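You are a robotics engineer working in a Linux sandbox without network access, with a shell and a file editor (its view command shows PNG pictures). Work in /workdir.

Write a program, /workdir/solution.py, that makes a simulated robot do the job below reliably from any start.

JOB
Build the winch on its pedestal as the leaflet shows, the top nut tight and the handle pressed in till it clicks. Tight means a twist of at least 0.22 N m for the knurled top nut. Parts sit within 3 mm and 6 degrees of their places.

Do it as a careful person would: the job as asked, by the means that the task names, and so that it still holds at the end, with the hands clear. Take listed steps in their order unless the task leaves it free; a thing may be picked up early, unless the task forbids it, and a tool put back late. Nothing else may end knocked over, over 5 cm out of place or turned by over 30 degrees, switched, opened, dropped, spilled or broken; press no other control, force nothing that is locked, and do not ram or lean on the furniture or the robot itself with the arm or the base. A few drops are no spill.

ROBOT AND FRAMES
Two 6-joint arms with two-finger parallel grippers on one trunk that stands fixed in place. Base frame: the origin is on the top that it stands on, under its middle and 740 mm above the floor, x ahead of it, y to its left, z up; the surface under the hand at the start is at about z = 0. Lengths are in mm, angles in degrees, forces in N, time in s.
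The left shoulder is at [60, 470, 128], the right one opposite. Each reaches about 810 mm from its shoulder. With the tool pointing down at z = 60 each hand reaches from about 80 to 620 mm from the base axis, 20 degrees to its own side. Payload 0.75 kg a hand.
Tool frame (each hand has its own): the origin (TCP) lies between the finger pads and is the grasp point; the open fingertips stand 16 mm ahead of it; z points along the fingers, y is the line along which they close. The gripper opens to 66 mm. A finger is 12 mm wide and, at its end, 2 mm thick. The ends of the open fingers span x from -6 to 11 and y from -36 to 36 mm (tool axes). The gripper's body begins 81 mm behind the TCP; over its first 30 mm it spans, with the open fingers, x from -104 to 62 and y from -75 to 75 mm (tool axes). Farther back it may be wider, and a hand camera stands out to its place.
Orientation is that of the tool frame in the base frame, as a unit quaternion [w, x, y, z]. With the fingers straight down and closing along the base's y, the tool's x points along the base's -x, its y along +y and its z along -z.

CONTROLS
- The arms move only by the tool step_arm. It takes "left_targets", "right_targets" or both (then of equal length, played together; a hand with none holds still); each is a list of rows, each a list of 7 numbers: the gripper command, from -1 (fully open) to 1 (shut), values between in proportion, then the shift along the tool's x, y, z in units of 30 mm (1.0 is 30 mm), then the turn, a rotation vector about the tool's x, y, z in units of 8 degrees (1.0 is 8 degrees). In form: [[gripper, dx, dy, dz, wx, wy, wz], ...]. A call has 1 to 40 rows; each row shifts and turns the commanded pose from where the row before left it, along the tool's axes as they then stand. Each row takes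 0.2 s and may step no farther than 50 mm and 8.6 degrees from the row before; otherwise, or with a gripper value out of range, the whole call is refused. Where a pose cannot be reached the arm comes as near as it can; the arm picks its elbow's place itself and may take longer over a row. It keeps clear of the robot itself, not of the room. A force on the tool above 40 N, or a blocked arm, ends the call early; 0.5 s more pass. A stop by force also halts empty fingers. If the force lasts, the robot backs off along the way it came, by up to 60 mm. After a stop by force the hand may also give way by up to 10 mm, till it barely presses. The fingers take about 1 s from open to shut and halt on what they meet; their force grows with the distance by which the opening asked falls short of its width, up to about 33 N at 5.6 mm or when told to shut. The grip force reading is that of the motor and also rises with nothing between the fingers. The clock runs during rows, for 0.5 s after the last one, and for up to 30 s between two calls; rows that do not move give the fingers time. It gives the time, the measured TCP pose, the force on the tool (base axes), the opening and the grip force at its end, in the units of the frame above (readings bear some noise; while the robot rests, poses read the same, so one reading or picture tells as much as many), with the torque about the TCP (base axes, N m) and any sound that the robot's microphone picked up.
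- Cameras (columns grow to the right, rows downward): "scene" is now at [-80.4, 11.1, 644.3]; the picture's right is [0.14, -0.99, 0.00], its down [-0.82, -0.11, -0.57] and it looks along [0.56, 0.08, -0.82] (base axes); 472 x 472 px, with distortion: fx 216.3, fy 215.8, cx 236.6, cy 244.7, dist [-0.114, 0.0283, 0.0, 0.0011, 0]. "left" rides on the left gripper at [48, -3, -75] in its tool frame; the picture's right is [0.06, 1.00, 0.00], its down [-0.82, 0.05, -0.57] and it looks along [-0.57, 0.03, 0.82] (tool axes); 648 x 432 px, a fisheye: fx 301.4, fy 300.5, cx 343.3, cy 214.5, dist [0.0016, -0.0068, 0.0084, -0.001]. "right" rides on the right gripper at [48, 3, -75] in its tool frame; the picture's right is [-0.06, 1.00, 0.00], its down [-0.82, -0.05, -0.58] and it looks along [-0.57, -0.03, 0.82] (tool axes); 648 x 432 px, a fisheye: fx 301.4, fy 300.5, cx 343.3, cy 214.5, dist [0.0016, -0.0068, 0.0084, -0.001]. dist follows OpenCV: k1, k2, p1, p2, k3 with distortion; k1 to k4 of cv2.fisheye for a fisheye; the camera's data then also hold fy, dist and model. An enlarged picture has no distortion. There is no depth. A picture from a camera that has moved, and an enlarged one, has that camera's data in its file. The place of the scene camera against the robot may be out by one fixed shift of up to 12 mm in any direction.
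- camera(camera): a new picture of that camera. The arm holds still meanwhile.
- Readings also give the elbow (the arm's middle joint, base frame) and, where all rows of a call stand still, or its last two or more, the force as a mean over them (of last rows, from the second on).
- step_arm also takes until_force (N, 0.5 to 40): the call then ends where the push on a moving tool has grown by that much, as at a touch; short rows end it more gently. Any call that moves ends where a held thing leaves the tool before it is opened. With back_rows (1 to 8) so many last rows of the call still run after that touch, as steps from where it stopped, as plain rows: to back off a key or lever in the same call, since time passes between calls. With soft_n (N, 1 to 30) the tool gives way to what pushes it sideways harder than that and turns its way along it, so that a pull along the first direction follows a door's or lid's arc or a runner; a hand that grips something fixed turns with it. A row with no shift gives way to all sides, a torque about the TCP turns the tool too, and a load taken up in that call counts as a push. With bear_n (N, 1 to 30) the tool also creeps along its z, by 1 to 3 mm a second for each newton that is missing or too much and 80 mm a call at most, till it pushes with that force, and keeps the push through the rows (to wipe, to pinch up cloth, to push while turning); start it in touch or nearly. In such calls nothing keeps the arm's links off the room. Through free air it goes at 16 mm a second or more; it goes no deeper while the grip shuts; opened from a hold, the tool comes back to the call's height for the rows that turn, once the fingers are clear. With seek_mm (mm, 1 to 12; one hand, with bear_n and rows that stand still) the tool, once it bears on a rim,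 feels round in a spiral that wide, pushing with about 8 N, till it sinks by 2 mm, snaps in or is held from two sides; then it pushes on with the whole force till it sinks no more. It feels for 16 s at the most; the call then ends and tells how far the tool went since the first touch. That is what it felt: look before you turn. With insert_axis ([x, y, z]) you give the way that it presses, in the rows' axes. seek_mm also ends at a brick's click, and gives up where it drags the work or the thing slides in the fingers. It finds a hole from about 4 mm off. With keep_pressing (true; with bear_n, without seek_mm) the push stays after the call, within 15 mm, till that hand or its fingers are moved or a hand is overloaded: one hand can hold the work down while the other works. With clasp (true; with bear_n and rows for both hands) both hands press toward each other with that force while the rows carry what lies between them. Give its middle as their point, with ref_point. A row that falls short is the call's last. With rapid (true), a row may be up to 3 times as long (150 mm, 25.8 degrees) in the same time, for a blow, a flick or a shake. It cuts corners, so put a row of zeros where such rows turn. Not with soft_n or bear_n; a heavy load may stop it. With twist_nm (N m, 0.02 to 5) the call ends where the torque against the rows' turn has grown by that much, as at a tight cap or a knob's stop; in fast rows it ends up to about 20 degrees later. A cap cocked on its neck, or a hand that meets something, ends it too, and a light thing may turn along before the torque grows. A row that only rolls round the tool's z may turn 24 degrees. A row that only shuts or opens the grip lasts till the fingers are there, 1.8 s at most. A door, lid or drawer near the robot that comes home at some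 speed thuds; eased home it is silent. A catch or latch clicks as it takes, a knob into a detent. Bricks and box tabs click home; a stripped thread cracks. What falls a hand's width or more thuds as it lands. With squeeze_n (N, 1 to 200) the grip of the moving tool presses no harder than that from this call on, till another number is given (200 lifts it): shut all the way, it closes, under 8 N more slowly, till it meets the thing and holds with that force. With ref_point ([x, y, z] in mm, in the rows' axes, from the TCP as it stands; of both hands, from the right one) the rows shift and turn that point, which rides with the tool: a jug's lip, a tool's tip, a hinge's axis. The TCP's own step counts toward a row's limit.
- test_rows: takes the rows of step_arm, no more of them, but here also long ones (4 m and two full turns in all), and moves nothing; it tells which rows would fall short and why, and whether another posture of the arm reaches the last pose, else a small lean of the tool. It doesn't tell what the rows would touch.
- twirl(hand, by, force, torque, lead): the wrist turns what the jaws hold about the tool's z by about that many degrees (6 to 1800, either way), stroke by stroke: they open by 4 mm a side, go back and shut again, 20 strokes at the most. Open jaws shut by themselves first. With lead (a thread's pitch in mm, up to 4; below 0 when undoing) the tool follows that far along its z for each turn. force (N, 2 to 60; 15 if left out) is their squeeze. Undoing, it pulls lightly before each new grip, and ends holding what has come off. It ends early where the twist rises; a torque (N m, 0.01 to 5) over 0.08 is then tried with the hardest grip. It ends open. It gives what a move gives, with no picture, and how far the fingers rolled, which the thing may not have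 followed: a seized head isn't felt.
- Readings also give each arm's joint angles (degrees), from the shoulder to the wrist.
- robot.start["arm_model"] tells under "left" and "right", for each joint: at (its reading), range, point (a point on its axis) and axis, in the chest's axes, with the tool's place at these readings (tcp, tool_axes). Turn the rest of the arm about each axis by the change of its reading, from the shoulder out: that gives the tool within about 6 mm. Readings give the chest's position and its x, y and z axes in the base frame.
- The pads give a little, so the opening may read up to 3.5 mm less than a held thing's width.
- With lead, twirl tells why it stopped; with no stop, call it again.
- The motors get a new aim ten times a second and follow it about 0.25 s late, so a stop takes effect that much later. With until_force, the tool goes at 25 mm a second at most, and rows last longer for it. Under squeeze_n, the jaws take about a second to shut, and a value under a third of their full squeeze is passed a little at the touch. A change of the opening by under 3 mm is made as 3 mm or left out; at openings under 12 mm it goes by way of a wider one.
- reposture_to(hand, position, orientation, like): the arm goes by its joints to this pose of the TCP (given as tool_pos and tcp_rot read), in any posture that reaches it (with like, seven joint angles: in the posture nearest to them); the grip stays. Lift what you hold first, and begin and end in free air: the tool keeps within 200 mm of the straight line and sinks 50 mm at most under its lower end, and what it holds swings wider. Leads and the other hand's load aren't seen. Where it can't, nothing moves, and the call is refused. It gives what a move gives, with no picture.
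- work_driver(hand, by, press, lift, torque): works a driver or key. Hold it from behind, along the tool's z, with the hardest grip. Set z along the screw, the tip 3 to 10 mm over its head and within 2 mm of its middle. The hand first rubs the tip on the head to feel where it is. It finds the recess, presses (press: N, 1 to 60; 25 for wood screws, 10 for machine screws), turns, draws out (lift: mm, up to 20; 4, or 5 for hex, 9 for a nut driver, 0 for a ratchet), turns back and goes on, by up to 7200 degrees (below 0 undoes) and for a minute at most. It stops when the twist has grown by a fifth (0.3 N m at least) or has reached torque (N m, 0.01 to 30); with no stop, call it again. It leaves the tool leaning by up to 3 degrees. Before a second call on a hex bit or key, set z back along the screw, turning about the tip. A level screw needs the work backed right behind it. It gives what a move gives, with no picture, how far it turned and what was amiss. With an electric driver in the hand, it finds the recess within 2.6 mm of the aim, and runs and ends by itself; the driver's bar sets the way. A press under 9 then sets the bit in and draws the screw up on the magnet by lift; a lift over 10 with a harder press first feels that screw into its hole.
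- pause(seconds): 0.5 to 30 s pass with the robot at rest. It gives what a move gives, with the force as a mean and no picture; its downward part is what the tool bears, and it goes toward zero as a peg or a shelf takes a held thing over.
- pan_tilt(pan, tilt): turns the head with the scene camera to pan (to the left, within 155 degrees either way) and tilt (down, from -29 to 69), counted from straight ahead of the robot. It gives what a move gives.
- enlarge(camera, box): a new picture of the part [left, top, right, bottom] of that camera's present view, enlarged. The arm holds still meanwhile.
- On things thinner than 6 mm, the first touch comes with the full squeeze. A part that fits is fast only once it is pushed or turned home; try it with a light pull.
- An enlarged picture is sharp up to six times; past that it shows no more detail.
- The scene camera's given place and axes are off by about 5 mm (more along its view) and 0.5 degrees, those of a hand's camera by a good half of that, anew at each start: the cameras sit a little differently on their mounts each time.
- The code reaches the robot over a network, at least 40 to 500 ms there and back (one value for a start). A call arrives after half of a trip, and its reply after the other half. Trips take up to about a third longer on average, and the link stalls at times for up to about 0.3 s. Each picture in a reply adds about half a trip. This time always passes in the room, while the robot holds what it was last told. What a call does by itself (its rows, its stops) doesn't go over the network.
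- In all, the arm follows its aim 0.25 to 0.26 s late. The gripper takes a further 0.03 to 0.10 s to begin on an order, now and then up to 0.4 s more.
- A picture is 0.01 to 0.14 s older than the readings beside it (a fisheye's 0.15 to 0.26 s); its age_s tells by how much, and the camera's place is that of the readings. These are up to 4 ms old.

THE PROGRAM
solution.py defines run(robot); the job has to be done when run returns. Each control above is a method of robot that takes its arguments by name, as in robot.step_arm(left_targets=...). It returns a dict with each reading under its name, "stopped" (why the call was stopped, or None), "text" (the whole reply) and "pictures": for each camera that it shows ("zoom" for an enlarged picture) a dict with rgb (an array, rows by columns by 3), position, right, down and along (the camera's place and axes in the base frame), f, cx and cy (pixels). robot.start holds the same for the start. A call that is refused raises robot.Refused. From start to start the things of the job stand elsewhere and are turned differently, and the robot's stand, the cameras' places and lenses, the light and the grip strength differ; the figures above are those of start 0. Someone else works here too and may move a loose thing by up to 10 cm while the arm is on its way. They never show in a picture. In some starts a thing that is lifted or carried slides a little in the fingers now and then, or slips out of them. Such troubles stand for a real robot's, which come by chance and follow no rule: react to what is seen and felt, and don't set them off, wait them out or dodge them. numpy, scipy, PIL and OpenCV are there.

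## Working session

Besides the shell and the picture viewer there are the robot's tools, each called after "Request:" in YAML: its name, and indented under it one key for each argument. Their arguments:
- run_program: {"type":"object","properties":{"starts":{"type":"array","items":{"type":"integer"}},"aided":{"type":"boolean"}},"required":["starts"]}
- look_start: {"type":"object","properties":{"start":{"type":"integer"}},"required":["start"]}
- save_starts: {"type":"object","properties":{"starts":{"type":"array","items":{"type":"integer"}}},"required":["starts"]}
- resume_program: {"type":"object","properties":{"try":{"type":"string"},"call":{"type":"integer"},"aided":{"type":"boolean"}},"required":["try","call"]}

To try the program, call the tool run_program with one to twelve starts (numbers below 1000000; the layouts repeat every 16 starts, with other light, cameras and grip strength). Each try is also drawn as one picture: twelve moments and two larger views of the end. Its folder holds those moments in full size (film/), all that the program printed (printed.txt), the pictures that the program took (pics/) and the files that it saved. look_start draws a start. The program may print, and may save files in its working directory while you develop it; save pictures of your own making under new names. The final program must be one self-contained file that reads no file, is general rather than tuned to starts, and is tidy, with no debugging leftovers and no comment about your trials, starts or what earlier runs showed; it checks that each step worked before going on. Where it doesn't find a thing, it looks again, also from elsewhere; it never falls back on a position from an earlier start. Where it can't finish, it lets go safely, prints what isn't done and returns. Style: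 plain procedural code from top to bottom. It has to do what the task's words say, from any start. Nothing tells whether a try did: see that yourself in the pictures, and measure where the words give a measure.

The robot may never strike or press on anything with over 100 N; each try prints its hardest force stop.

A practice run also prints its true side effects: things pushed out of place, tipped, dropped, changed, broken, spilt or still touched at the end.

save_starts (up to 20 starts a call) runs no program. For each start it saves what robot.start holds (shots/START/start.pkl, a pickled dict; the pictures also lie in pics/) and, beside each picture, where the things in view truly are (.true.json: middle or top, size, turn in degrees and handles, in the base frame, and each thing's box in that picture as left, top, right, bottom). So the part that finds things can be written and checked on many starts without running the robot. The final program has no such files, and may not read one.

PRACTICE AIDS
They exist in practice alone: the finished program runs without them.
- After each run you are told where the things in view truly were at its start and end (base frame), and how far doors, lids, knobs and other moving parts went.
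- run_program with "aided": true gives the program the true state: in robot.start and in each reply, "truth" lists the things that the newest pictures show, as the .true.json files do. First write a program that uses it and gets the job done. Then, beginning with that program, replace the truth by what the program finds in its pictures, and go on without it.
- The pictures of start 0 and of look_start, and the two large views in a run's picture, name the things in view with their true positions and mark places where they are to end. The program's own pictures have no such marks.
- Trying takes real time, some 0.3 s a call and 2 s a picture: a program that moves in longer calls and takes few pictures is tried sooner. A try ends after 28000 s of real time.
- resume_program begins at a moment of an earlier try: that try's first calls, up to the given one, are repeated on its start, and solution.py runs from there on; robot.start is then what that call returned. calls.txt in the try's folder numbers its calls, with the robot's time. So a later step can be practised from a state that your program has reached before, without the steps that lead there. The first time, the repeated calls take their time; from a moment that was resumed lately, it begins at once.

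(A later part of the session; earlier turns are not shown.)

```bash
cd /workdir; cat src/00_head.py src/10_geometry.py src/20_arm.py
```

```text
"""Builds the self-tailing winch on its pedestal, part by part as the leaflet shows."""
import contextlib
import itertools
import re

import cv2
import numpy as np
from numpy.linalg import inv, norm
from scipy.optimize import least_squares
from scipy.spatial.distance import cdist
from scipy.spatial.transform import Rotation
from debug import *  #D

# ---------------------------------------------------------------- the robot
HANDS = ('left', 'right')
OTHER = {'left': 'right', 'right': 'left'}
SHOULDER = {'left': np.array([60., 470, 128]), 'right': np.array([60., -470, 128])}
TURN_SIGN = {'left': -1, 'right': 1}
UPPER_ARM, FOREARM, HAND_LENGTH = (60, 0, 300), 300, 200
JOINT_RANGE = np.array([[-60, -100, 16, -150, 14, -174], [150, 68, 176, 150, 125, 174]])
PARK_POSTURE = np.array([5., -35, 108, 0, 100, 0])
MAST = [[-45, 0, 0, 0, 0, 65, 700], [0, 0, 0, 0, 0, 58, 40]]
HEAD_POSES = ((0, 58), (15, 52), (-15, 52))
JOINT_SETS = np.array(list(itertools.product((0, 1), repeat=6)))[1:]
FREE_AIR = 28
ESCAPE_STEPS = np.array([12 * np.array(step) / norm(step) for step in itertools.product((-1, 0, 1), (-1, 0, 1), (0, 1))
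                         if any(step)])
# The joints give under weight: the links' weights (kg), each joint's softness, and its play, unloaded and per degree of sag.
LINK_WEIGHTS = (0.24, 0.3, 0.67)
SOFTNESS = np.array([0, 0.137, 0.0865, 0.42, 0.324, 0])
PLAY = np.array([[0.26, 0.06, 0.27, 0.13, 0.12, 0.22], [0, 0.47, 0.3, 0.05, 0, 0]])
JITTER = np.array([0.08, 0.1, 0.12, 0.12, 0.15, 0.15])
# How far the six joint readings, the shoulder's place and the camera's seat may be out.
ERROR_SPREAD = np.array([3.] * 6 + [12, 12, 5] + [5] * 3 + [1.2] * 3)
MAP_SCALE, VIEW_REACH = 1.5, 330
WORK_AREA = [(-50, -570, 0), (780, -570, 0), (780, 700, 0), (-50, 700, 0)]
LOOKOUTS = np.array([(x, y) for y, xs in zip((470, 200, -70, -340), [(140, 350, 560), (560, 350, 140)] * 2) for x in xs])
# The rounds of a search: from where the hands look, and the least merit of a find.
ROUNDS = [(LOOKOUTS, 0.6), (LOOKOUTS + (-70, 90), 0.55), (LOOKOUTS + (60, -90), 0.5)]
FAINTEST_EDGE = 0.004
SEARCH_PATTERN = [(0, 0)] * 2 + [(r * np.cos(a), r * np.sin(a)) for r, n in ((1.3, 6), (2.6, 10))
                                 for a in np.arange(n) * 2 * np.pi / n]

# The gripping face of a finger (x, z in the hand's frame), whose end is at z = 16.
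PAD = np.array([(-1.9, 16), (8.1, 16), (13, 0), (-7.6, 0)])

# ---------------------------------------------------------------- the pedestal, from the foot of its post
POST_TOP, BOSS_TOP, POCKET_TOP = 183.1, 37.3, 38
LEVELS = (0, 20, 25)
BOSSES = ((0, 35), (0, -35))
BASE_POCKETS = ((29.9, 22.1, 141), (-29.9, -22.1, -39))
DRUM_POCKETS = ((0, 26, 180), (0, -26, 0))
# The room (radius, top) that the finished winch takes up.
WINCH = ((60, 62), (42, 158), (25, 190))

# ---------------------------------------------------------------- the parts, each from the middle of its foot
# section: the cut (radius, height) through a round part, over its top from the inside to the outside.
# width: across the fingers.  bite: how far the fingers reach down over the top.  leans: of the hand, camera side up.
# turns: the hand's headings against the part.  alike: the turn after which the part looks the same (0: any).
SMALL_LEANS = (35, 40, 30, -30, -40)
ALL_LEANS = (0, 10, -10, 20, -20, 30, -30, 40, -40, 45, -45, 50, -50, 60, -60, 70, -70)
RIGHTING_LEANS = (40, -40, 45, -45, 50, -50, 55, -55, 60, -60)
RING_LEANS = (40, 25, 10, 0, -15, -30, -40)
KINDS = {
    'pedestal': dict(section=[(0, 120), (8.39, 120), (8.39, 181.6), (9.65, POST_TOP), (13.73, POST_TOP), (14.95, 181.6),
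                              (14.95, 50), (18, 50), (18, 25), (61.9, 25), (61.9, 20)], alike=180),
    'pin': dict(section=[(0, 30), (3, 30), (4, 29), (4, 1)], width=8, bite=10, leans=SMALL_LEANS),
    'gear': dict(section=[(4.25, 0), (4.25, 12), (16, 12), (16, 0)], width=31.5, bite=8, leans=SMALL_LEANS,
                 turns=(11.25,), alike=22.5),
    'pawl': dict(section=[(0, 14), (8.5, 14), (8.5, 0)], width=17, bite=6.5, leans=SMALL_LEANS, turns=(90, -90), alike=360),
    'washer': dict(section=[(15.25, 1), (15.25, 4), (16.25, 5), (24.45, 5), (24.95, 4.5), (24.95, 0.5)], width=50, bite=7,
                   leans=(45,) + RING_LEANS),
    'cage': dict(section=[(15.35, 1), (15.35, 23), (16.35, 24), (20.5, 24), (21, 23.5), (21, 0.5)], width=42, bite=13,
                 leans=(45,) + RING_LEANS),
    'spacer': dict(section=[(15.3, 1), (15.3, 9), (16.3, 10), (19.95, 10), (20.45, 9.5), (20.45, 0.5)], width=41, bite=7,
                   leans=(45,) + RING_LEANS),
    'drum': dict(section=[(21.3, 31), (21.3, 89), (22.3, 90), (39, 90), (39, 86), (31, 83), (28, 79), (28, 48), (30, 45),
                          (57, 33.5), (59.9, 29.5), (59.9, 0)], width=56, bite=30, leans=(-80,),
                 turns=range(0, 180, 15), alike=180, over='cage', weight=0.5),
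    'deep jaw': dict(section=[(15.3, 22), (15.3, 33), (16.3, 34), (21, 34), (22, 33), (22, 24), (42, 19), (42, 0), (37, 0),
                              (37, 18)],
                     width=44, bite=7.5, leans=RING_LEANS),
    'ring': dict(section=[(22.3, 1), (22.3, 8), (23.3, 9), (26.95, 9), (27.45, 8.5), (27.45, 0.5)], width=55, bite=6.5,
                 leans=RING_LEANS),
    'flat jaw': dict(section=[(15.3, 1), (15.3, 14), (16.3, 15), (21, 15), (22, 14), (22, 6.3), (42, 4.5), (42, 2.5),
                              (28, 0)],
                     width=44, bite=6.5, leans=RING_LEANS),
    'feeder': dict(section=[(15.25, 1), (15.25, 8), (16.25, 9), (22.45, 9), (22.95, 8.5), (22.95, 0.5)], width=46, bite=6.5,
                   leans=RING_LEANS, turns=(0, 25, -25, 50, -50, 180, 155, -155, 130, -130), alike=360),
    'nut': dict(section=[(15.3, 1), (15.3, 11), (16.3, 12), (24.45, 12), (25, 11.5), (25, 0.5)], width=50.5, bite=8,
                leans=(0, -8, -15, 15, -25, 25, -40)),
    'spindle': dict(section=[(0, 104), (8.6, 104), (8.6, 121), (9.6, 122), (11.95, 122), (12.45, 121.5), (12.45, 100),
                             (8, 100), (8, 1)], width=25, bite=13, leans=(-20, -40, 0, 20, 40, 45, -50), over='nut',
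                    weight=0.2),
    'handle': dict(section=[(0, 30), (12, 30), (16, 26), (16, 14), (8.3, 14), (8.3, 1), (7, -0.4)], width=19.5, bite=15,
                   leans=(0, -12, 15, -25, 30, -40, 45, -55, 60), turns=(0, 180), alike=360, over='spindle', weight=0.3),
    'knob': dict(section=[(0, 122), (9, 122), (16, 116), (13.3, 106), (15.5, 79), (14, 43)]),
}
EITHER_WAY_UP = ('pin', 'gear', 'pawl', 'washer', 'cage', 'spacer', 'ring', 'nut')
# The handle's bar from the head to the knob (x, half width, underside, top), and where along it its weight lies.
BAR = np.array([(13, 11, 16, 28), (178, 8.5, 29, 41)])
KNOB, BALANCE, BAR_THICKNESS = 192, 128, 13
PAWL_TOP = [(-8, 1.55), (-6, 3.63), (-2.85, 3.63), (7.25, 1.47)]
PAWL_SIDE = [(-8.5, 1.7), (-6.2, 4), (-2.8, 4), (8.5, 1.6)]
POCKET_RIMS = ([(-10, 2.5), (-6.7, 5.5), (-2.6, 5.5), (10, 2.9)], [(-11.2, 3), (-7.2, 6.7), (-2.5, 6.7), (11.2, 3.8)])

# ---------------------------------------------------------------- how things look
# A colour is its tones less those of the mat round about, and how much they vary.
COLOURS = {
    'steel': ((0.2, 0.29, 0.02), (0.35, 0.11, 0.09)), 'white': ((0.3, 0.28, 0.02), (0.2, 0.1, 0.07)),
    'black': ((-0.2, 0.27, 0), (0.22, 0.1, 0.07)), 'brass': ((0, 0.5, 0.34), (0.35, 0.15, 0.12)),
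    'yellow': ((0.1, 0.33, 0.39), (0.25, 0.13, 0.13)), 'blue': ((0, -0.04, -0.24), (0.3, 0.15, 0.1)),
    'red': ((-0.1, 1, 0.03), (0.4, 0.3, 0.15)), 'wood': ((0.2, 0.38, 0.17), (0.25, 0.1, 0.07)),
    'not mat': ((0, 0, 0), (0.4, 0.1, 0.1)),
}
# The colour of a part, and rings (radius, height) on which it shows from above.
PAINT = {
    'drum': ('steel', (31, 90), (52, 36)), 'deep jaw': ('black', (36, 21), (19, 34)), 'flat jaw': ('black', (36, 5), (19, 15)),
    'cage': ('black', (18, 24)), 'ring': ('yellow', (25, 9)), 'nut': ('brass', (20, 12)), 'gear': ('brass', (9, 12)),
    'washer': ('white', (20, 5)), 'spacer': ('blue', (18, 10)), 'feeder': ('steel', (19, 9)), 'pin': ('steel', (2, 30)),
    'pawl': ('steel',), 'spindle': ('steel',),
}
# The holders and the leaflet as obstacles (see block), and how parts rest in the rack (y, z, roll).
FURNITURE = {
    'rack': [[0, -46, 0, 27, 69, 0, 19], [0, -152, 0, 27, 39, 0, 6], [0, -146, 0, 27, 3, 0, 12], [0, -169, 0, 27, 3, 0, 12],
             [0, 0, 0, 0, 0, 16, 40]],
    'stand': [[0, 0, 0, 0, 0, 21, 22], [0, 0, 0, 23, 23, 0, 4], [0, 85, 0, 12, 70, 0, 5], [0, 158, 0, 12, 9, 0, 34]],
    'leaflet': [[100 + z / 4, 0, 0, 100 - z / 4, 210, 0, z + 15] for z in range(0, 265, 20)],
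}
IN_RACK = {'washer': [(-159, 12, 0), (-141, 11.5, -18), (-177, 11.5, 18)], 'spindle': [(0, 4, 0)]}
BIGGEST_FIRST = (['leaflet'], ['rack'], ['drum'], ['handle'], ['stand'], ['spindle', 'deep jaw', 'flat jaw'],
                 ['cage', 'ring', 'nut', 'gear', 'washer', 'spacer', 'feeder'], ['pawl', 'pin'])

# ---------------------------------------------------------------- the leaflet's steps
# The part, what carries it, its seat there (x, y, z, turn), and the heights over the seat at which it is clear of
# the work, at which its close fit begins, and at which it may be let go.
DROPS = (2, 10, 20, 35, 50)
STEPS = [dict(zip(('kind', 'on', 'seat', 'clear', 'entry', 'release'), row)) for row in [
    *[('pin', 'pedestal', (x, y, 25, 0), 12.3, 12.3, (1,)) for x, y in BOSSES],
    *[('gear', 'pedestal', (x, y, BOSS_TOP, 0), 17.7, 17.7, (1,)) for x, y in BOSSES],
    *[('pawl', 'pedestal', (x, y, POCKET_TOP - 5, turn), 5, 5, (1,)) for x, y, turn in BASE_POCKETS],
    *[(kind, 'pedestal', (0, 0, z, 0), POST_TOP - z, POST_TOP - z, DROPS)
      for kind, z in (('washer', 52), ('cage', 57), ('spacer', 81), ('cage', 91))],
    ('drum', 'pedestal', (0, 0, 27, 90), 156, 58, (1,)),
    *[('pawl', 'drum', (x, y, 94, turn), 5, 5, (1,)) for x, y, turn in DRUM_POCKETS],
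    ('deep jaw', 'pedestal', (0, 0, 117, 0), 66, 45, DROPS[:2]),
    ('ring', 'pedestal', (0, 0, 141, 0), 42, 10, (2, 5)),
    ('flat jaw', 'pedestal', (0, 0, 151, 0), 32, 32, (1,)),
    ('feeder', 'pedestal', (0, 0, 166, 180), 17, 17, (1,)),
    ('nut', 'pedestal', (0, 0, 181, 0), 2, 2, (0,)),
    ('spindle', 'pedestal', (0, 0, 84, 0), 99, 99, (1,)),
    ('handle', 'pedestal', (0, 0, 192, -90), 14, 14, (2,)),
]]

THREAD_LEAD, NUT_TIGHT, NUT_TWIST = 2, 175, 0.35

ARM, JOB = {}, {}


class Trouble(Exception):
    """A step did not work."""


# ---------------------------------------------------------------- geometry
# Poses are 4 x 4 matrices (or stacks of them), lengths mm, angles degrees.

def about(axis, degrees):
    """The turn about the x, y or z axis (0, 1, 2)."""
    a = np.radians(degrees)
    i, j = (axis + 1) % 3, (axis + 2) % 3
    m = np.zeros(np.shape(a) + (4, 4))
    m[..., axis, axis] = m[..., 3, 3] = 1
    m[..., i, i] = m[..., j, j] = np.cos(a)
    m[..., j, i], m[..., i, j] = np.sin(a), -np.sin(a)
    return m


def shift(x, y, z):
    m = np.tile(np.eye(4), np.broadcast(x, y, z).shape + (1, 1))
    m[..., 0, 3], m[..., 1, 3], m[..., 2, 3] = x, y, z
    return m


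def pose(six):
    """The pose of a shift and a rotation vector."""
    m = np.eye(4)
    m[:3, 3] = six[:3]
    m[:3, :3] = cv2.Rodrigues(np.radians(np.asarray(six[3:], float)))[0]
    return m


def six_of(m):
    return np.r_[m[:3, 3], Rotation.from_matrix(m[:3, :3]).as_rotvec(degrees=True)]


def carry(m, points):
    """Points taken through a pose."""
    points = np.asarray(points, float)
    moved = points @ np.swapaxes(m[..., :3, :3], -1, -2)
    return moved + (m[..., :3, 3] if points.ndim == 1 else m[..., None, :3, 3])


def nudged(m, six, point=(0, 0, 0)):
    """A pose shifted, and turned about a point of its own, along the outer axes."""
    centre = carry(m, point)
    return shift(*centre) @ pose(six) @ shift(*-centre) @ m


def gap(a, b, point=(0, 0, 0)):
    """The nudge that takes pose a to pose b."""
    return np.r_[carry(b, point) - carry(a, point), six_of(b @ inv(a))[3:]]


def wrap(degrees):
    return (degrees + 180) % 360 - 180


def heading(v):
    return np.degrees(np.arctan2(v[..., 1], v[..., 0]))


def lean_of(m):
    """How far a pose's z axis is from upright."""
    return np.degrees(np.arccos(np.clip(m[..., 2, 2], -1, 1)))


def slopes(function, x, step=0.01):
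    """A function's value and its derivatives."""
    value = function(x)
    return value, np.stack([(function(x + d) - value) / step for d in step * np.eye(len(x))], -1)


# ---------------------------------------------------------------- the arms' kinematics

def chain(h, q):
    """The elbow, wrist and tool frames at joint angles q."""
    q = np.asarray(q, float)
    s = TURN_SIGN[h]
    elbow = shift(*SHOULDER[h]) @ about(2, s * q[..., 0]) @ about(1, q[..., 1]) @ shift(*UPPER_ARM)
    wrist = elbow @ about(1, q[..., 2]) @ shift(0, 0, FOREARM)
    tool = wrist @ about(2, s * q[..., 3]) @ about(1, q[..., 4]) @ about(2, s * q[..., 5])
    return elbow, wrist, tool @ shift(0, 0, HAND_LENGTH)


def solve_chain(h, tool):
    """The joint angles of a tool frame; not-a-number beyond the reach."""
    s = TURN_SIGN[h]
    w = tool[..., :3, 3] - HAND_LENGTH * tool[..., :3, 2] - SHOULDER[h]
    upper, offset = norm(UPPER_ARM), np.degrees(np.arctan2(UPPER_ARM[0], UPPER_ARM[2]))
    d = norm(w, axis=-1)
    with np.errstate(invalid='ignore'):
        at_shoulder = np.degrees(np.arccos((upper ** 2 + d ** 2 - FOREARM ** 2) / (2 * upper * d)))
        at_elbow = np.degrees(np.arccos((upper ** 2 + FOREARM ** 2 - d ** 2) / (2 * upper * FOREARM)))
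    lift = np.degrees(np.arccos(w[..., 2] / d)) - at_shoulder - offset
    bend = 180 - at_elbow + offset
    m = about(1, -lift - bend) @ about(2, -heading(w)) @ tool
    return np.stack([s * heading(w), lift, bend, s * heading(m[..., :2, 2]), lean_of(m),
                     s * heading(m[..., 2, :2] * [-1, 1])], -1)


def camera_pose(h, q, errors=None):
    """Where a hand's camera truly is at the joint readings q."""
    e = ARM[h]['errors'] if errors is None else errors
    return shift(*e[6:9]) @ chain(h, q + e[:6])[2] @ ARM[h]['mount'] @ pose(e[9:])


def hand_pose(h, q=None):
    """Where the fingers truly are, now or at the joint readings q."""
    return camera_pose(h, ARM[h]['q'] if q is None else q) @ inv(ARM[h]['eye'])


def joints_for(h, hand):
    """The joint readings at which the fingers truly are at this pose."""
    e = ARM[h]['errors']
    tool = shift(*-e[6:9]) @ hand @ ARM[h]['eye'] @ inv(ARM[h]['mount'] @ pose(e[9:]))
    return solve_chain(h, tool) - e[:6]


def joint_room(q):
    """The degrees left to the nearest joint limit, or till the wrist is over the shoulder; below zero out of reach."""
    lift, bend = np.radians(q[..., 1]), np.radians(q[..., 2])
    outward = UPPER_ARM[0] * np.cos(lift) + UPPER_ARM[2] * np.sin(lift) + FOREARM * np.sin(lift + bend)
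    room = np.minimum(q - JOINT_RANGE[0], JOINT_RANGE[1] - q).min(-1)
    return np.nan_to_num(np.minimum(room, (outward - 70) / 4), nan=-90)


def droop(h, q):
    """How far each joint's command lies from its reading at rest, and the friction's play about that."""
    elbow, wrist, tool = chain(h, q + np.eye(7, 6, -1))
    heights = [elbow[:, 2, 3], wrist[:, 2, 3], carry(tool, (-15, 0, -105))[:, 2], carry(tool, (3, 0, 15))[:, 2]]
    energy = np.r_[LINK_WEIGHTS, ARM[h]['weight']] @ heights
    sag = SOFTNESS * (energy[1:] - energy[0])
    return sag, PLAY[0] + PLAY[1] * abs(sag)


# ---------------------------------------------------------------- moving

def take_readings(reply):
    JOB['clicked'] |= bool(re.search('heard:.*(click|snap)', reply['text']))
    for h, arm in ARM.items():
        tool = shift(*reply[h + '_tool_pos'])
        tool[:3, :3] = Rotation.from_quat(np.roll(reply[h + '_tcp_rot'], -1)).as_matrix()
        arm['q'] = solve_chain(h, tool)
        if joint_room(arm['q']) < -20:
            arm['q'] = np.delete(reply[h + '_joint angles'], 2)
        arm['tool'] = tool
        arm['width'], arm['force'] = reply[h + '_grip_width'], np.array(reply[h + '_force'])
        arm['reply'] = reply  #D


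def play(h, aims, **options):
    """Commands a list of joint angles, one a row. Returns why the arm stopped, or None."""
    arm = ARM[h]
    for first in range(0, len(aims), 40):
        part = [arm['aim']] + list(aims[first:first + 40])
        tools = chain(h, part)[2]
        steps = [six_of(inv(a) @ b) / [30, 30, 30, 8, 8, 8] for a, b in zip(tools, tools[1:])]
        rows = [[arm['grip']] + np.where(abs(step) < 1e-9, 0, step).tolist() for step in steps]
        reply = JOB['robot'].step_arm(**{h + '_targets': rows}, **options)
        arm['aim'] = part[-1]
        take_readings(reply)
        note_call(h, reply)  #D
        stopped = reply['stopped'] or ('out of reach' if 'out of reach' in reply['text'] else None)
        if stopped:
            arm['aim'], arm['adrift'] = arm['q'] + droop(h, arm['q'])[0], True
        if arm['thing'] and ('left the tool' in reply['text'] or arm['width'] < 3):
            kind = arm['thing']['kind']
            part_with(h, pose_of(arm['thing']), 'lost')
            raise Trouble('the %s slipped out' % kind)
        if stopped:
            return stopped
    return None


def spaced(h, way, pace=1.0):
    """Rows along a way of joint angles, each within what a row may step."""
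    way = np.array(way)
    fine = np.vstack([way[:1]] + [np.linspace(a, b, 13)[1:] for a, b in zip(way, way[1:])])
    tools = chain(h, fine)[2]
    far = norm(np.diff(tools[:, :3, 3], axis=0), axis=1)
    turned = np.degrees(norm(np.diff(tools[:, :3, :3], axis=0), axis=(1, 2))) / np.sqrt(2)
    cost = np.max([far / 42, turned / 7.5, abs(np.diff(fine, axis=0)).max(1) / 12], 0) / pace
    total = np.r_[0, np.cumsum(cost + 1e-9)]
    marks = np.linspace(0, total[-1], int(total[-1]) + 2)[1:]
    return list(np.stack([np.interp(marks, total, column) for column in fine.T], 1))


def follow(h, way, pace=1.0, wait=2, **options):
    """Leads the joints' readings along a way, allowing for sag and friction. At the end each joint is aimed at the
    middle of its play, where it does not creep."""
    arm = ARM[h]
    bias = np.clip(arm['bias'], -1, 1)
    aims, last = [arm['aim']], arm['q']
    for q in way:
        sag, slack = droop(h, q)
        aims.append(q + sag + bias + slack * np.clip((q - last) / 0.3, -1, 1))
        last = q
    stopped = play(h, spaced(h, aims, pace) + aims[-1:] * wait + [last + sag + bias], **options)
    lag = aims[-1] - arm['q'] - sag
    arm['bias'] = bias / 2 if stopped else np.clip(bias, lag - slack, lag + slack)
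    return stopped


def line(h, start, goal):
    """The joint readings along a straight move of the hand."""
    change = gap(start, goal)
    count = 1 + int(max(norm(change[:3]) / 12, norm(change[3:]) / 5))
    return joints_for(h, np.array([nudged(start, change * k / count) for k in range(1, count + 1)]))


def glide(h, goal, pace=0.5, wait=2):
    way = line(h, hand_pose(h), goal)
    if joint_room(way).min() < -3:
        raise Trouble('the %s arm cannot reach' % h)
    return follow(h, way, pace, wait)


def withdraw(h, goal):
    """Draws the hand back toward a pose, as far as the arm reaches."""
    way = line(h, hand_pose(h), goal)
    way = way[:np.r_[joint_room(way) < -3, True].argmax()]
    if len(way):
        follow(h, way, 0.3)


def creep(h, goal, point, tolerance):
    """One small correction toward a hand pose. Friction and the motors' jitter make every joint that moves
    miss a little, so only those move that are worth it; the others are aimed at the middle of their play."""
    arm = ARM[h]
    q = arm['q']
    sag, slack = droop(h, q)
    miss, effect = slopes(lambda x: gap(goal, hand_pose(h, x), point) / tolerance, q)
    best = None
    for moving in JOINT_SETS:
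        part = effect * moving
        change = -np.linalg.solve(part.T @ part + 0.3 * np.eye(6), part.T @ miss)
        cost = norm(miss + effect @ change) ** 2 + norm(part * JITTER) ** 2
        if best is None or cost < best[0]:
            best = cost, change
    rest = q + best[1] + sag + arm['bias']
    aim = rest + slack * np.sign(best[1].round(4))
    stopped = play(h, spaced(h, [arm['aim'], aim], 0.25) + [aim] * 2 + [rest])
    lag, moved = aim - arm['q'] - sag, arm['q'] - q
    bias = np.where(abs(moved) > 0.08, 0.5 * (arm['bias'] + lag - slack * np.sign(moved)), arm['bias'])
    arm['bias'] = np.clip(bias, lag - slack, lag + slack)
    note_creep(h, best[1], moved, arm['bias'])  #D
    return stopped


def settle(h, goal, point=(0, 0, 0), across=0.5, up=1.0, turn=0.8, tries=12):
    """Brings a point of the hand to its place at this pose. Tells whether it got within the tolerances."""
    tolerance = np.array([across, across, up, turn, turn, turn])
    for attempt in range(tries + 1):
        miss = gap(goal, hand_pose(h), point) / tolerance
        note_settle(h, attempt, miss * tolerance)  #D
        if max(norm(miss[:2]), abs(miss[2:]).max()) < 1 + 0.6 * attempt / tries:
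            return True
        if attempt == tries or creep(h, goal, point, tolerance):
            return False


def set_fingers(h, width):
    """Opens the fingers to a width; at 0 they shut on what is between them."""
    arm = ARM[h]
    grip = float(np.clip(1 - width / 33, -1, 1))
    if grip != arm['grip']:
        arm['grip'] = grip
        play(h, [arm['aim']] * 2)


def reposture(h, q):
    """Goes by the robot's own joint move, after which the commanded pose is known exactly."""
    tool = chain(h, q)[2]
    take_readings(JOB['robot'].reposture_to(
        hand=h, position=tool[:3, 3].tolist(), like=np.insert(q, 2, 0).tolist(),
        orientation=np.roll(Rotation.from_matrix(tool[:3, :3]).as_quat(), 1).tolist()))
    ARM[h].update(aim=np.array(q, float), adrift=False)
```

```bash
cd /workdir; cat src/80_handle.py
```

```text
# ---------------------------------------------------------------- taking and putting

def face(h, point, distances=(150, 190), elevations=(85, 70, 55), near=None, unlike=()):
    """Takes a hand to where its camera looks at a point, in a posture near the one given and from none of some
    places, and opens it there."""
    options = viewing_poses(h, point, 66, distances, elevations)
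    for eye in unlike:
        options = options[norm(camera_pose(h, options)[:, :3, 3] - eye, axis=1) > 0.5 * distances[0]]
    if not len(options):
        raise Trouble('the %s camera cannot get a look' % h)
    eyes = camera_pose(h, options)[:, :3, 3] - point
    steep = eyes[:, 2] / norm(eyes, axis=1)
    near = ARM[h]['q'] if near is None else near
    travel(h, options[(abs(options - near).max(1) / 100 - 3 * steep + norm(eyes, axis=1) / 200).argmin()])
    set_fingers(h, 66)


def examine(h, thing, search):
    """Measures a resting part from where the hand is. Tells whether it is there."""
    found, share = refined([picture_of(h, thing, search + 4)], thing, search)
    if share > 0.4:
        thing['pose'] = found
    return share > 0.4


def hold(h, thing, holds):
    """Notes what a hand holds, and its pose in the hand's frame."""
    balls = part_balls(thing['kind'])
    ARM[h].update(thing=thing, holds=holds, load=np.c_[carry(holds, balls[:, :3]), balls[:, 3]],
                  weight=KINDS[thing['kind']].get('weight', 0.05))
    thing.update(state='held', hand=h)


def part_with(h, at, state):
    """Notes that a hand no longer holds its part, and where that is."""
    ARM[h]['thing'].update(pose=at, state=state)
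    ARM[h].update(thing=None, load=None, weight=0, bias=np.zeros(6))


def open_up(h, plan):
    """Lets go and draws the hand back."""
    set_fingers(h, min(ARM[h]['width'] + plan['give'], 66))
    withdraw(h, backed_off(plan, hand_pose(h), 30))


def look_closely(h, thing, near=None):
    """Measures a loose part from close by, in a posture near the one given; the long handle from two places.
    Returns how far it had been misjudged."""
    kind, before, pictures = thing['kind'], thing['pose'], []
    long = kind == 'handle'
    park(OTHER[h])
    for attempt in range(2 + long):
        face(h, carry(before, grip_point(kind)), (260, 320) if long else (150, 190), near=near,
             unlike=[picture['pose'][:3, 3] for picture in pictures])
        pictures.append(picture_of(h, thing, 14 + 10 * long))
        note_keep(pictures[-1], long)  #D
        found, share = refined(pictures[-1 - long:], thing, 10) if attempt >= long else (before, 0)
        note('closely', kind, share, gap(before, found, grip_point(kind)))  #D
        if share > 0.4:
            thing['pose'] = found
            return gap(before, found, grip_point(kind))
    thing['state'] = 'lost'
    JOB['absent'].append((kind, before[:3, 3]))
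    raise Trouble('the %s is not where it was' % kind)


def grasp(h, thing, plan):
    """Shuts a hand on a resting part."""
    kind = thing['kind']

    def goal(back=0):
        return backed_off(plan, gripping(thing, thing['pose'] @ plan['spin'], plan), back)
    set_fingers(h, plan['opening'])
    travel(h, joints_for(h, goal(30)))
    if not examine(h, thing, 4) and thing['state'] == 'loose':
        raise Trouble('the %s is not under the hand' % kind)
    glide(h, goal(KINDS[kind]['bite'] + 5))
    settle(h, goal(KINDS[kind]['bite'] + 4), (3, 0, 14), 1.5, 2, tries=3)
    glide(h, goal(1.5))
    settle(h, goal(), (3, 0, 14), 0.7, 0.7, 1.0)
    if kind in ('pin', 'pawl') and toppled(kind, thing['pose']):
        press_down(h, shift(0, 0, -2) @ goal(), (3, 0, 14))
    note('at grip', *DBG['settle'])  #D
    if norm(gap(goal(), hand_pose(h), (3, 0, 14))[:3]) > 3.5:
        withdraw(h, goal(30))
        raise Trouble('the fingers do not get round the %s' % kind)
    set_fingers(h, 0)
    note('gripped', kind, ARM[h]['width'], ARM[h]['reply'][h + '_finger_force'], gap(goal(), hand_pose(h)))  #D
    if not -4.5 < ARM[h]['width'] - plan['width'] < 3.5:
        open_up(h, plan)
        raise Trouble('the fingers did not shut well on the %s' % kind)


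def take(h, thing, plan):
    kind = thing['kind']
    grasp(h, thing, plan)
    thing['pose'] = thing['pose'] @ plan['spin']
    holds = inv(hand_pose(h)) @ thing['pose']
    hold(h, thing, shift(0, -carry(holds @ plan['grip'], (3, 0, 10))[1], 0) @ holds)
    ARM[h]['plan'] = plan
    withdraw(h, shift(0, 0, lift_for(kind)) @ hand_pose(h))


def check_hold(h, thing):
    """Measures where a part sits in the fingers now."""
    kind, pads = thing['kind'], inv(ARM[h]['holds']) @ shift(3, 0, 10)
    swing = {'handle': 12, 'spindle': 40, 'drum': 12}.get(kind, 0)
    variants = about(2, np.arange(-10, 12, 2.5)) if kind == 'gear' else pads @ about(1, np.arange(-swing, swing + 1, 2)) @ inv(pads)
    found, share = measure([picture_of(h, thing, 6)], thing, [3, 3, 3, 3, 3, 3 if 'alike' in KINDS[kind] else 0.01], 3, variants)
    if share > 0.4:
        hold(h, thing, inv(hand_pose(h)) @ found)
    return share


def sight_seat(h, step, seat):
    """A seat as this arm sees it from here, measured by the edges round about it."""
    carrier = built(step['on'])
    point = carry(seat, (0, 0, min(step['clear'], POST_TOP - seat[2, 3])))
    around = np.vstack([circle(30, z, point[:2], 12)[:, :3] for z in (point[2] + 5, point[2] - 15)])
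    picture = snap(h, carry(inv(camera_pose(h, ARM[h]['q'])), around), 0)
    found, share = measure([picture], carrier, [4, 4, 3, 0.5, 0.5, 0.5 if carrier is JOB['base'] else 4], 4,
                           pivot=carry(inv(carrier['pose']), point))
    if share < 0.35:
        return seat
    moved = found @ inv(carrier['pose'])
    return shift(*carry(moved, point) - point) @ seat @ about(2, heading(moved[:, 0]))


def spot(h, thing):
    """The other hand's camera looks from two sides at how a held part stands to the one that it goes over."""
    g, kind = OTHER[h], thing['kind']
    below = built(KINDS[kind]['over'])
    mouth = carry(below['pose'], grip_point(below['kind']))
    top = carry(pose_of(thing), (0, 0, height_of(kind)))[2]
    around = np.vstack([circle(radius_of(kind) + 26, z, mouth[:2], 12)[:, :3] for z in (mouth[2] - 25, top + 6)])
    set_fingers(g, 66)
    options = viewing_poses(g, around.mean(0), 66, np.array((150, 220)) + (top - mouth[2]) / 2, (8, 18, 28, 38), 12)
    rays = camera_pose(g, options)[:, :3, 3] - mouth
    holder = arm_balls(h, ARM[h]['q'][None], ARM[h]['width'])[0]
    cost = np.array([100.0 * ((cdist(mouth + np.outer(np.linspace(0.2, 1, 17), ray), holder[:, :3]) - holder[:, 3]).min() < 25)
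                     for ray in rays]) + norm(rays, axis=1) / 100 + rays[:, 2] / 100
    across = abs(np.sin(np.radians(heading(rays)[:, None] - heading(rays))))
    far = abs(options[:, None] - options).max(2) + abs(options - ARM[g]['q']).max(1)[:, None]
    pictures = []
    for k in np.unravel_index((cost[:, None] + cost + far / 100 - 8 * across).argmin(), across.shape) if len(rays) else ():
        travel(g, options[k])
        picture = snap(g, carry(inv(camera_pose(g, ARM[g]['q'])), around), 0)
        found, share = measure([picture], below, [4, 4, 4, 0.01, 0.01, 0.01], 5)
        if share > 0.4:
            picture['pose'] = below['pose'] @ inv(found) @ picture['pose']
            pictures.append(picture)
    if pictures:
        found, share = measure(pictures, thing, [4, 4, 4, 2, 3, 2 if 'alike' in KINDS[kind] else 0.01], 8,
                               within=radius_of(kind) + 1)
        if share > 0.3:
            hold(h, thing, inv(hand_pose(h)) @ found)


def press_handle(h, thing, seat):
    """The other hand presses on the head of the held handle, harder and harder. Tells whether it clicked."""
    g = OTHER[h]
    arm, tip = ARM[g], (3, 0, 16)
    score, goal = press_option(g, thing, seat, ARM[h]['q'])
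    if score < -60:
        raise Trouble('no room to press the handle')
    set_fingers(g, 0)
    travel(g, joints_for(g, shift(0, 0, 30) @ goal))
    glide(g, shift(0, 0, 19) @ goal)
    settle(g, shift(0, 0, 18) @ goal, tip, 1, 2, 2, 5)
    hover, rest, JOB['clicked'] = arm['aim'], arm['force'][2], False
    for depth in range(4, 110, 4):
        stopped = play(g, [solve_chain(g, shift(0, 0, -depth) @ chain(g, hover)[2])] * 2)
        note('  push', depth, gap(goal, hand_pose(g), tip)[:3], arm['force'], ARM[h]['force'], gap(seat, pose_of(thing))[:3])  #D
        on_rim = gap(goal, hand_pose(g), tip)[2] > 7
        if stopped or JOB['clicked'] or arm['force'][2] - rest > (20 if on_rim else 42):
            break
    play(g, spaced(g, [arm['aim'], hover], 0.3) + [hover] * 2)
    withdraw(g, shift(0, 0, 45) @ goal)
    return JOB['clicked']


def press_down(h, goal, point, tries=4):
    """Lowers the hand toward a pose, pushing no more than lightly. Returns how far short it stays."""
    arm = ARM[h]
    free = arm['bias']
    rate = slopes(lambda q: carry(hand_pose(h, q), point), arm['q'])[1]
    for attempt in range(tries):
        short = gap(goal, hand_pose(h), point)[2]
        if short < 0.8:
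            break
        creep(h, shift(0, 0, max(short - 3, 0)) @ goal, point, np.array([0.5, 0.5, 0.7, 0.8, 0.8, 0.8]))
        wound = rate @ (arm['bias'] - free)
        arm['bias'] = free + (arm['bias'] - free) * min(1, 2.5 / (norm(wound) + 1e-9))
        note('  press', gap(goal, hand_pose(h), point), wound, ARM[h]['force'])  #D
    short = gap(goal, hand_pose(h), point)[2]
    if short > 1.5:
        arm['bias'] = free
    return short


def slide_down(h, goal, point):
    """Lowers the hand to a pose in stages, easing it on where it sticks. Returns how far short it stays."""
    short = gap(goal, hand_pose(h), point)[2]
    while short > 5:
        stage = shift(0, 0, max(short - 15, 2)) @ goal
        glide(h, stage, 0.15)
        note('  slide', gap(stage, hand_pose(h), point), ARM[h]['reply'][h + '_force'])  #D
        if gap(stage, hand_pose(h), point)[2] > 4 and press_down(h, stage, point) > 4:
            return gap(goal, hand_pose(h), point)[2]
        short = gap(goal, hand_pose(h), point)[2]
    return press_down(h, goal, point)


def put_in(h, thing, step, plan):
    """Brings a held part over its seat, looks, and lowers it; where it does not enter, it tries round about."""
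    arm, kind = ARM[h], thing['kind']
    seat = nominal = seat_of(step) @ about(2, plan['seat_spin'])
    entry, mouth = step['entry'], (0, 0, step['clear'] - step['entry'] if kind != 'ring' else 0)

    def hand_at(height, aside=(0, 0)):
        return shift(*aside, height) @ seat @ inv(arm['holds'])
    travel(h, joints_for(h, hand_at(step['clear'] + 14)))
    depth = max(entry - 5, plan['release']) if kind != 'handle' else 0
    for attempt, aside in enumerate(SEARCH_PATTERN if kind != 'handle' else SEARCH_PATTERN[:1] * 4):
        if attempt in (0, 1, 2, 8) or kind == 'handle':
            if attempt:
                glide(h, hand_at(step['clear'] + 12), 0.3)
            check_hold(h, thing)
            if 'over' in KINDS[kind]:
                settle(h, hand_at(step['clear'] + 9), arm['holds'][:3, 3], 2, 3, 1, 4)
                spot(h, thing)
            else:
                seat = sight_seat(h, step, nominal)
            if step['clear'] > entry:
                settle(h, hand_at(step['clear'] + 10), arm['holds'][:3, 3], 1.5, 3, 1, 4)
                slide_down(h, hand_at(entry + 6), arm['holds'][:3, 3])
        glide(h, hand_at(entry + 4, aside), 0.3)
        point = carry(arm['holds'], mouth)
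        settle(h, hand_at(entry + 2.5, aside), point, 0.4, 1.2, 0.7)
        note('over', *DBG['settle'])  #D
        if press_down(h, hand_at(depth, aside), point, 6 + 4 * (kind == 'handle')) < 1.5 or kind == 'handle':
            if kind != 'handle' or press_handle(h, thing, seat):
                break
    else:
        withdraw(h, hand_at(step['clear'] + 14))
        raise Trouble('the %s does not go in' % kind)
    note('in at attempt', attempt)  #D
    if depth > plan['release'] + 1:
        slide_down(h, hand_at(plan['release'], aside), point)
    part_with(h, nominal, 'built')
    thing['step'] = step
    open_up(h, plan)


def set_down(h, at):
    """Sets what a hand holds down at a resting pose."""
    arm, thing = ARM[h], ARM[h]['thing']
    travel(h, joints_for(h, shift(0, 0, lift_for(thing['kind'])) @ at @ inv(arm['holds'])))
    check_hold(h, thing)
    goal, foot, over = at @ inv(arm['holds']), arm['holds'][:3, 3], 37 if thing['kind'] == 'handle' else 5
    glide(h, shift(0, 0, over + 2) @ goal, 0.3)
    settle(h, shift(0, 0, over) @ goal, foot, 1.5, 1.5, 1, 5)
    slide_down(h, shift(0, 0, -1) @ goal, foot)
    part_with(h, shift(*(pose_of(thing) - at)[:2, 3], 0) @ at, 'loose')
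    open_up(h, arm['plan'])


# ---------------------------------------------------------------- checking and turning built parts

def turn_in_thought(thing, angle):
    """Notes that a built part, with what it carries, has turned about its axis."""
    change = thing['pose'] @ about(2, angle) @ inv(thing['pose'])
    for other in JOB['things']:
        if other is thing or other['state'] == 'built' and other['step']['on'] == thing['kind']:
            other['pose'] = change @ other['pose']


def inspect(h, thing, in_view=True):
    """Tells whether a built part is on its seat, and notes how it is turned there."""
    kind, seat = thing['kind'], thing['pose']
    point, eyes = carry(seat, grip_point(kind)), []
    for attempt in range(4):
        if attempt or not in_view or kind in ('drum', 'handle'):
            face(h, point, (260, 320) if kind == 'handle' else (170, 220), (75, 60, 45), unlike=eyes)
        eyes.append(camera_pose(h, ARM[h]['q'])[:3, 3])
        seen = examine(h, thing, 6 if kind == 'drum' else 4)
        off, thing['pose'] = gap(seat, thing['pose']), seat
        note('inspect', kind, seen, off)  #D
        if seen and norm(off[:3]) < 5:
            turn_in_thought(thing, off[5] * (kind in ('drum', 'feeder', 'handle')))
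            return True
    return False


def stroke(thing, angle, lead=0, **options):
    """Grips a built part and turns it toward an angle, following a thread's lead. Returns the hand, how far it
    turned, and whether it was stopped."""
    plan = stroke_plan(thing, angle)
    note_plan(thing, plan)  #D
    h, seat = plan['hand'], thing['pose']
    park(OTHER[h])
    try:
        grasp(h, thing, plan)
    except Trouble:
        JOB['tried'].append(plan)
        raise
    finally:
        axis, thing['pose'] = thing['pose'], seat
    start, angles = hand_pose(h), np.linspace(0, plan['angle'], 2 + int(abs(plan['angle']) / 5))[1:]
    way = shift(0, 0, lead * angles / 360) @ axis @ about(2, angles) @ inv(axis) @ start
    stopped = follow(h, joints_for(h, way), 0.5, 2, **options)
    turned = gap(start, hand_pose(h))[5]
    note('stroke', thing['kind'], plan['angle'], turned, stopped, ARM[h]['force'], ARM[h]['reply'][h + '_moment'])  #D
    turn_in_thought(thing, turned)
    open_up(h, plan)
    return h, turned, bool(stopped)


def turn_to(thing, wanted):
    """Turns a built part till its pictures show that it heads this way on the pedestal."""
    share = KINDS[thing['kind']]['alike'] / 360
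    for attempt in range(8):
        angle = wrap((wanted - heading((inv(JOB['pedestal']) @ thing['pose'])[:, 0])) / share) * share
        if abs(angle) < 1.5 + 0.3 * attempt:
            return
        if not inspect(stroke(thing, angle)[0], thing):
            raise Trouble('the %s is not seen on its seat' % thing['kind'])
    raise Trouble('the %s does not turn to its place' % thing['kind'])


def tighten(nut):
    """Screws the nut down, stroke by stroke, till the twist stops the hand and stops it again at once."""
    stops = 0
    for attempt in range(40):
        h, turned, stopped = stroke(nut, -40 if stops else -130, THREAD_LEAD, twist_nm=NUT_TWIST)
        height = max(nut['pose'][2, 3] + THREAD_LEAD * turned / 360, NUT_TIGHT)
        nut['pose'] = shift(0, 0, height - nut['pose'][2, 3]) @ nut['pose']
        stops = stops + 1 if stopped else 0
        if stops > 1 and abs(turned) < 20:
            nut['pose'] = shift(0, 0, NUT_TIGHT - height) @ nut['pose']
            if inspect(h, nut):
                return
    raise Trouble('the nut does not get tight')


# ---------------------------------------------------------------- the steps

def ways_in(thing, step):
    """The ways in which a hand can put a part in. The drum is turned if its pocket is out of reach."""
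    places, carrier = place_options(thing, step), built(step['on'])
    for angle in [sign * size for size in range(20, 180, 15) for sign in (1, -1)] * (not places and step['on'] == 'drum'):
        turn_in_thought(carrier, angle)
        best = max([place['score'] for place in place_options(thing, step)], default=0)
        turn_in_thought(carrier, -angle)
        if best > 6:
            turn_to(carrier, heading((inv(JOB['pedestal']) @ carrier['pose'])[:, 0]) + angle)
            return place_options(thing, step)
    return places


def choose(step):
    """A loose part of the step's kind and the best plan for it: straight to its seat, or else to a better place."""
    loose = [thing for thing in JOB['things'] if thing['kind'] == step['kind'] and thing['state'] == 'loose']
    if not loose:
        raise Trouble('no %s is to be seen' % step['kind'])
    places = ways_in(loose[0], step)
    if not places:
        raise Trouble('no hand can reach the seat of the %s' % step['kind'])
    plan = best_of(direct_plan(thing, thing['pose'], places) for thing in loose)
    if plan and plan['ease'] < 12:
        return relay_plan(plan['thing'], places, plan['ease'] + 3, step['kind'] != 'spindle') or plan
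    plan = plan or best_of(relay_plan(thing, places, 0, step['kind'] != 'spindle') for thing in loose)
    for thing in loose:
        if not plan and toppled(step['kind'], thing['pose']):
            righting = [dict(grip, hand=h, score=0) for grip in grips_lying(step['kind'], (50, -50)) for h in HANDS]
            plan = relay_plan(thing, righting, 0, False)
    if not plan:
        raise Trouble('no hand can take the %s' % step['kind'])
    return plan


def fetch(plan):
    """Has a close look at a part, takes it, and sets it down again if the plan is to. Tells whether it is in the hand."""
    h, thing = plan['hand'], plan['thing']
    note_plan(thing, plan)  #D
    misjudged = look_closely(h, thing, joints_for(h, thing['pose'] @ plan['spin'] @ plan['grip']))
    if norm(misjudged[3:]) > 4 or norm(misjudged[:3]) > 4:
        score, plan['spin'] = pick_option(h, thing, thing['pose'], plan)
        if score < 0:
            return False
    JOB['tried'].append(plan)
    take(h, thing, plan)
    if 'relay' in plan:
        set_down(h, plan['relay'])
        JOB['tried'].pop()
    return thing['state'] == 'held'


def make_way():
    """Moves the parts that the growing winch would shut in out into the open while they can still be taken."""
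    centre = JOB['pedestal'][:2, 3]
    for thing in JOB['things']:
        if thing['state'] == 'loose' and thing['kind'] != 'drum' and norm(thing['pose'][:2, 3] - centre) < 200:
            JOB['fixtures'] = pedestal_blocks() + [block(*centre, radius, top) for radius, top in WINCH]
            best = max([taking['ease'] for taking in takings_of(thing)], default=0)
            JOB['fixtures'] = pedestal_blocks()
            plan = best < 8 and relay_plan(thing, None, best)
            if plan:
                fetch(plan)


def is_done(step):
    return any(thing['state'] == 'built' and thing['step'] is step for thing in JOB['things'])


def fit_part(step):
    """Takes a part of the step's kind, by way of a better place if need be, and puts it on its seat."""
    for attempt in range(10):
        if is_done(step):
            return
        plan = choose(step)
        if fetch(plan):
            put_in(plan['hand'], plan['thing'], step, plan)
            if not inspect(plan['hand'], plan['thing']):
                plan['thing']['state'] = 'lost'
                raise Trouble('the %s is not on its seat' % step['kind'])
    raise Trouble('the %s cannot be brought in' % step['kind'])
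```

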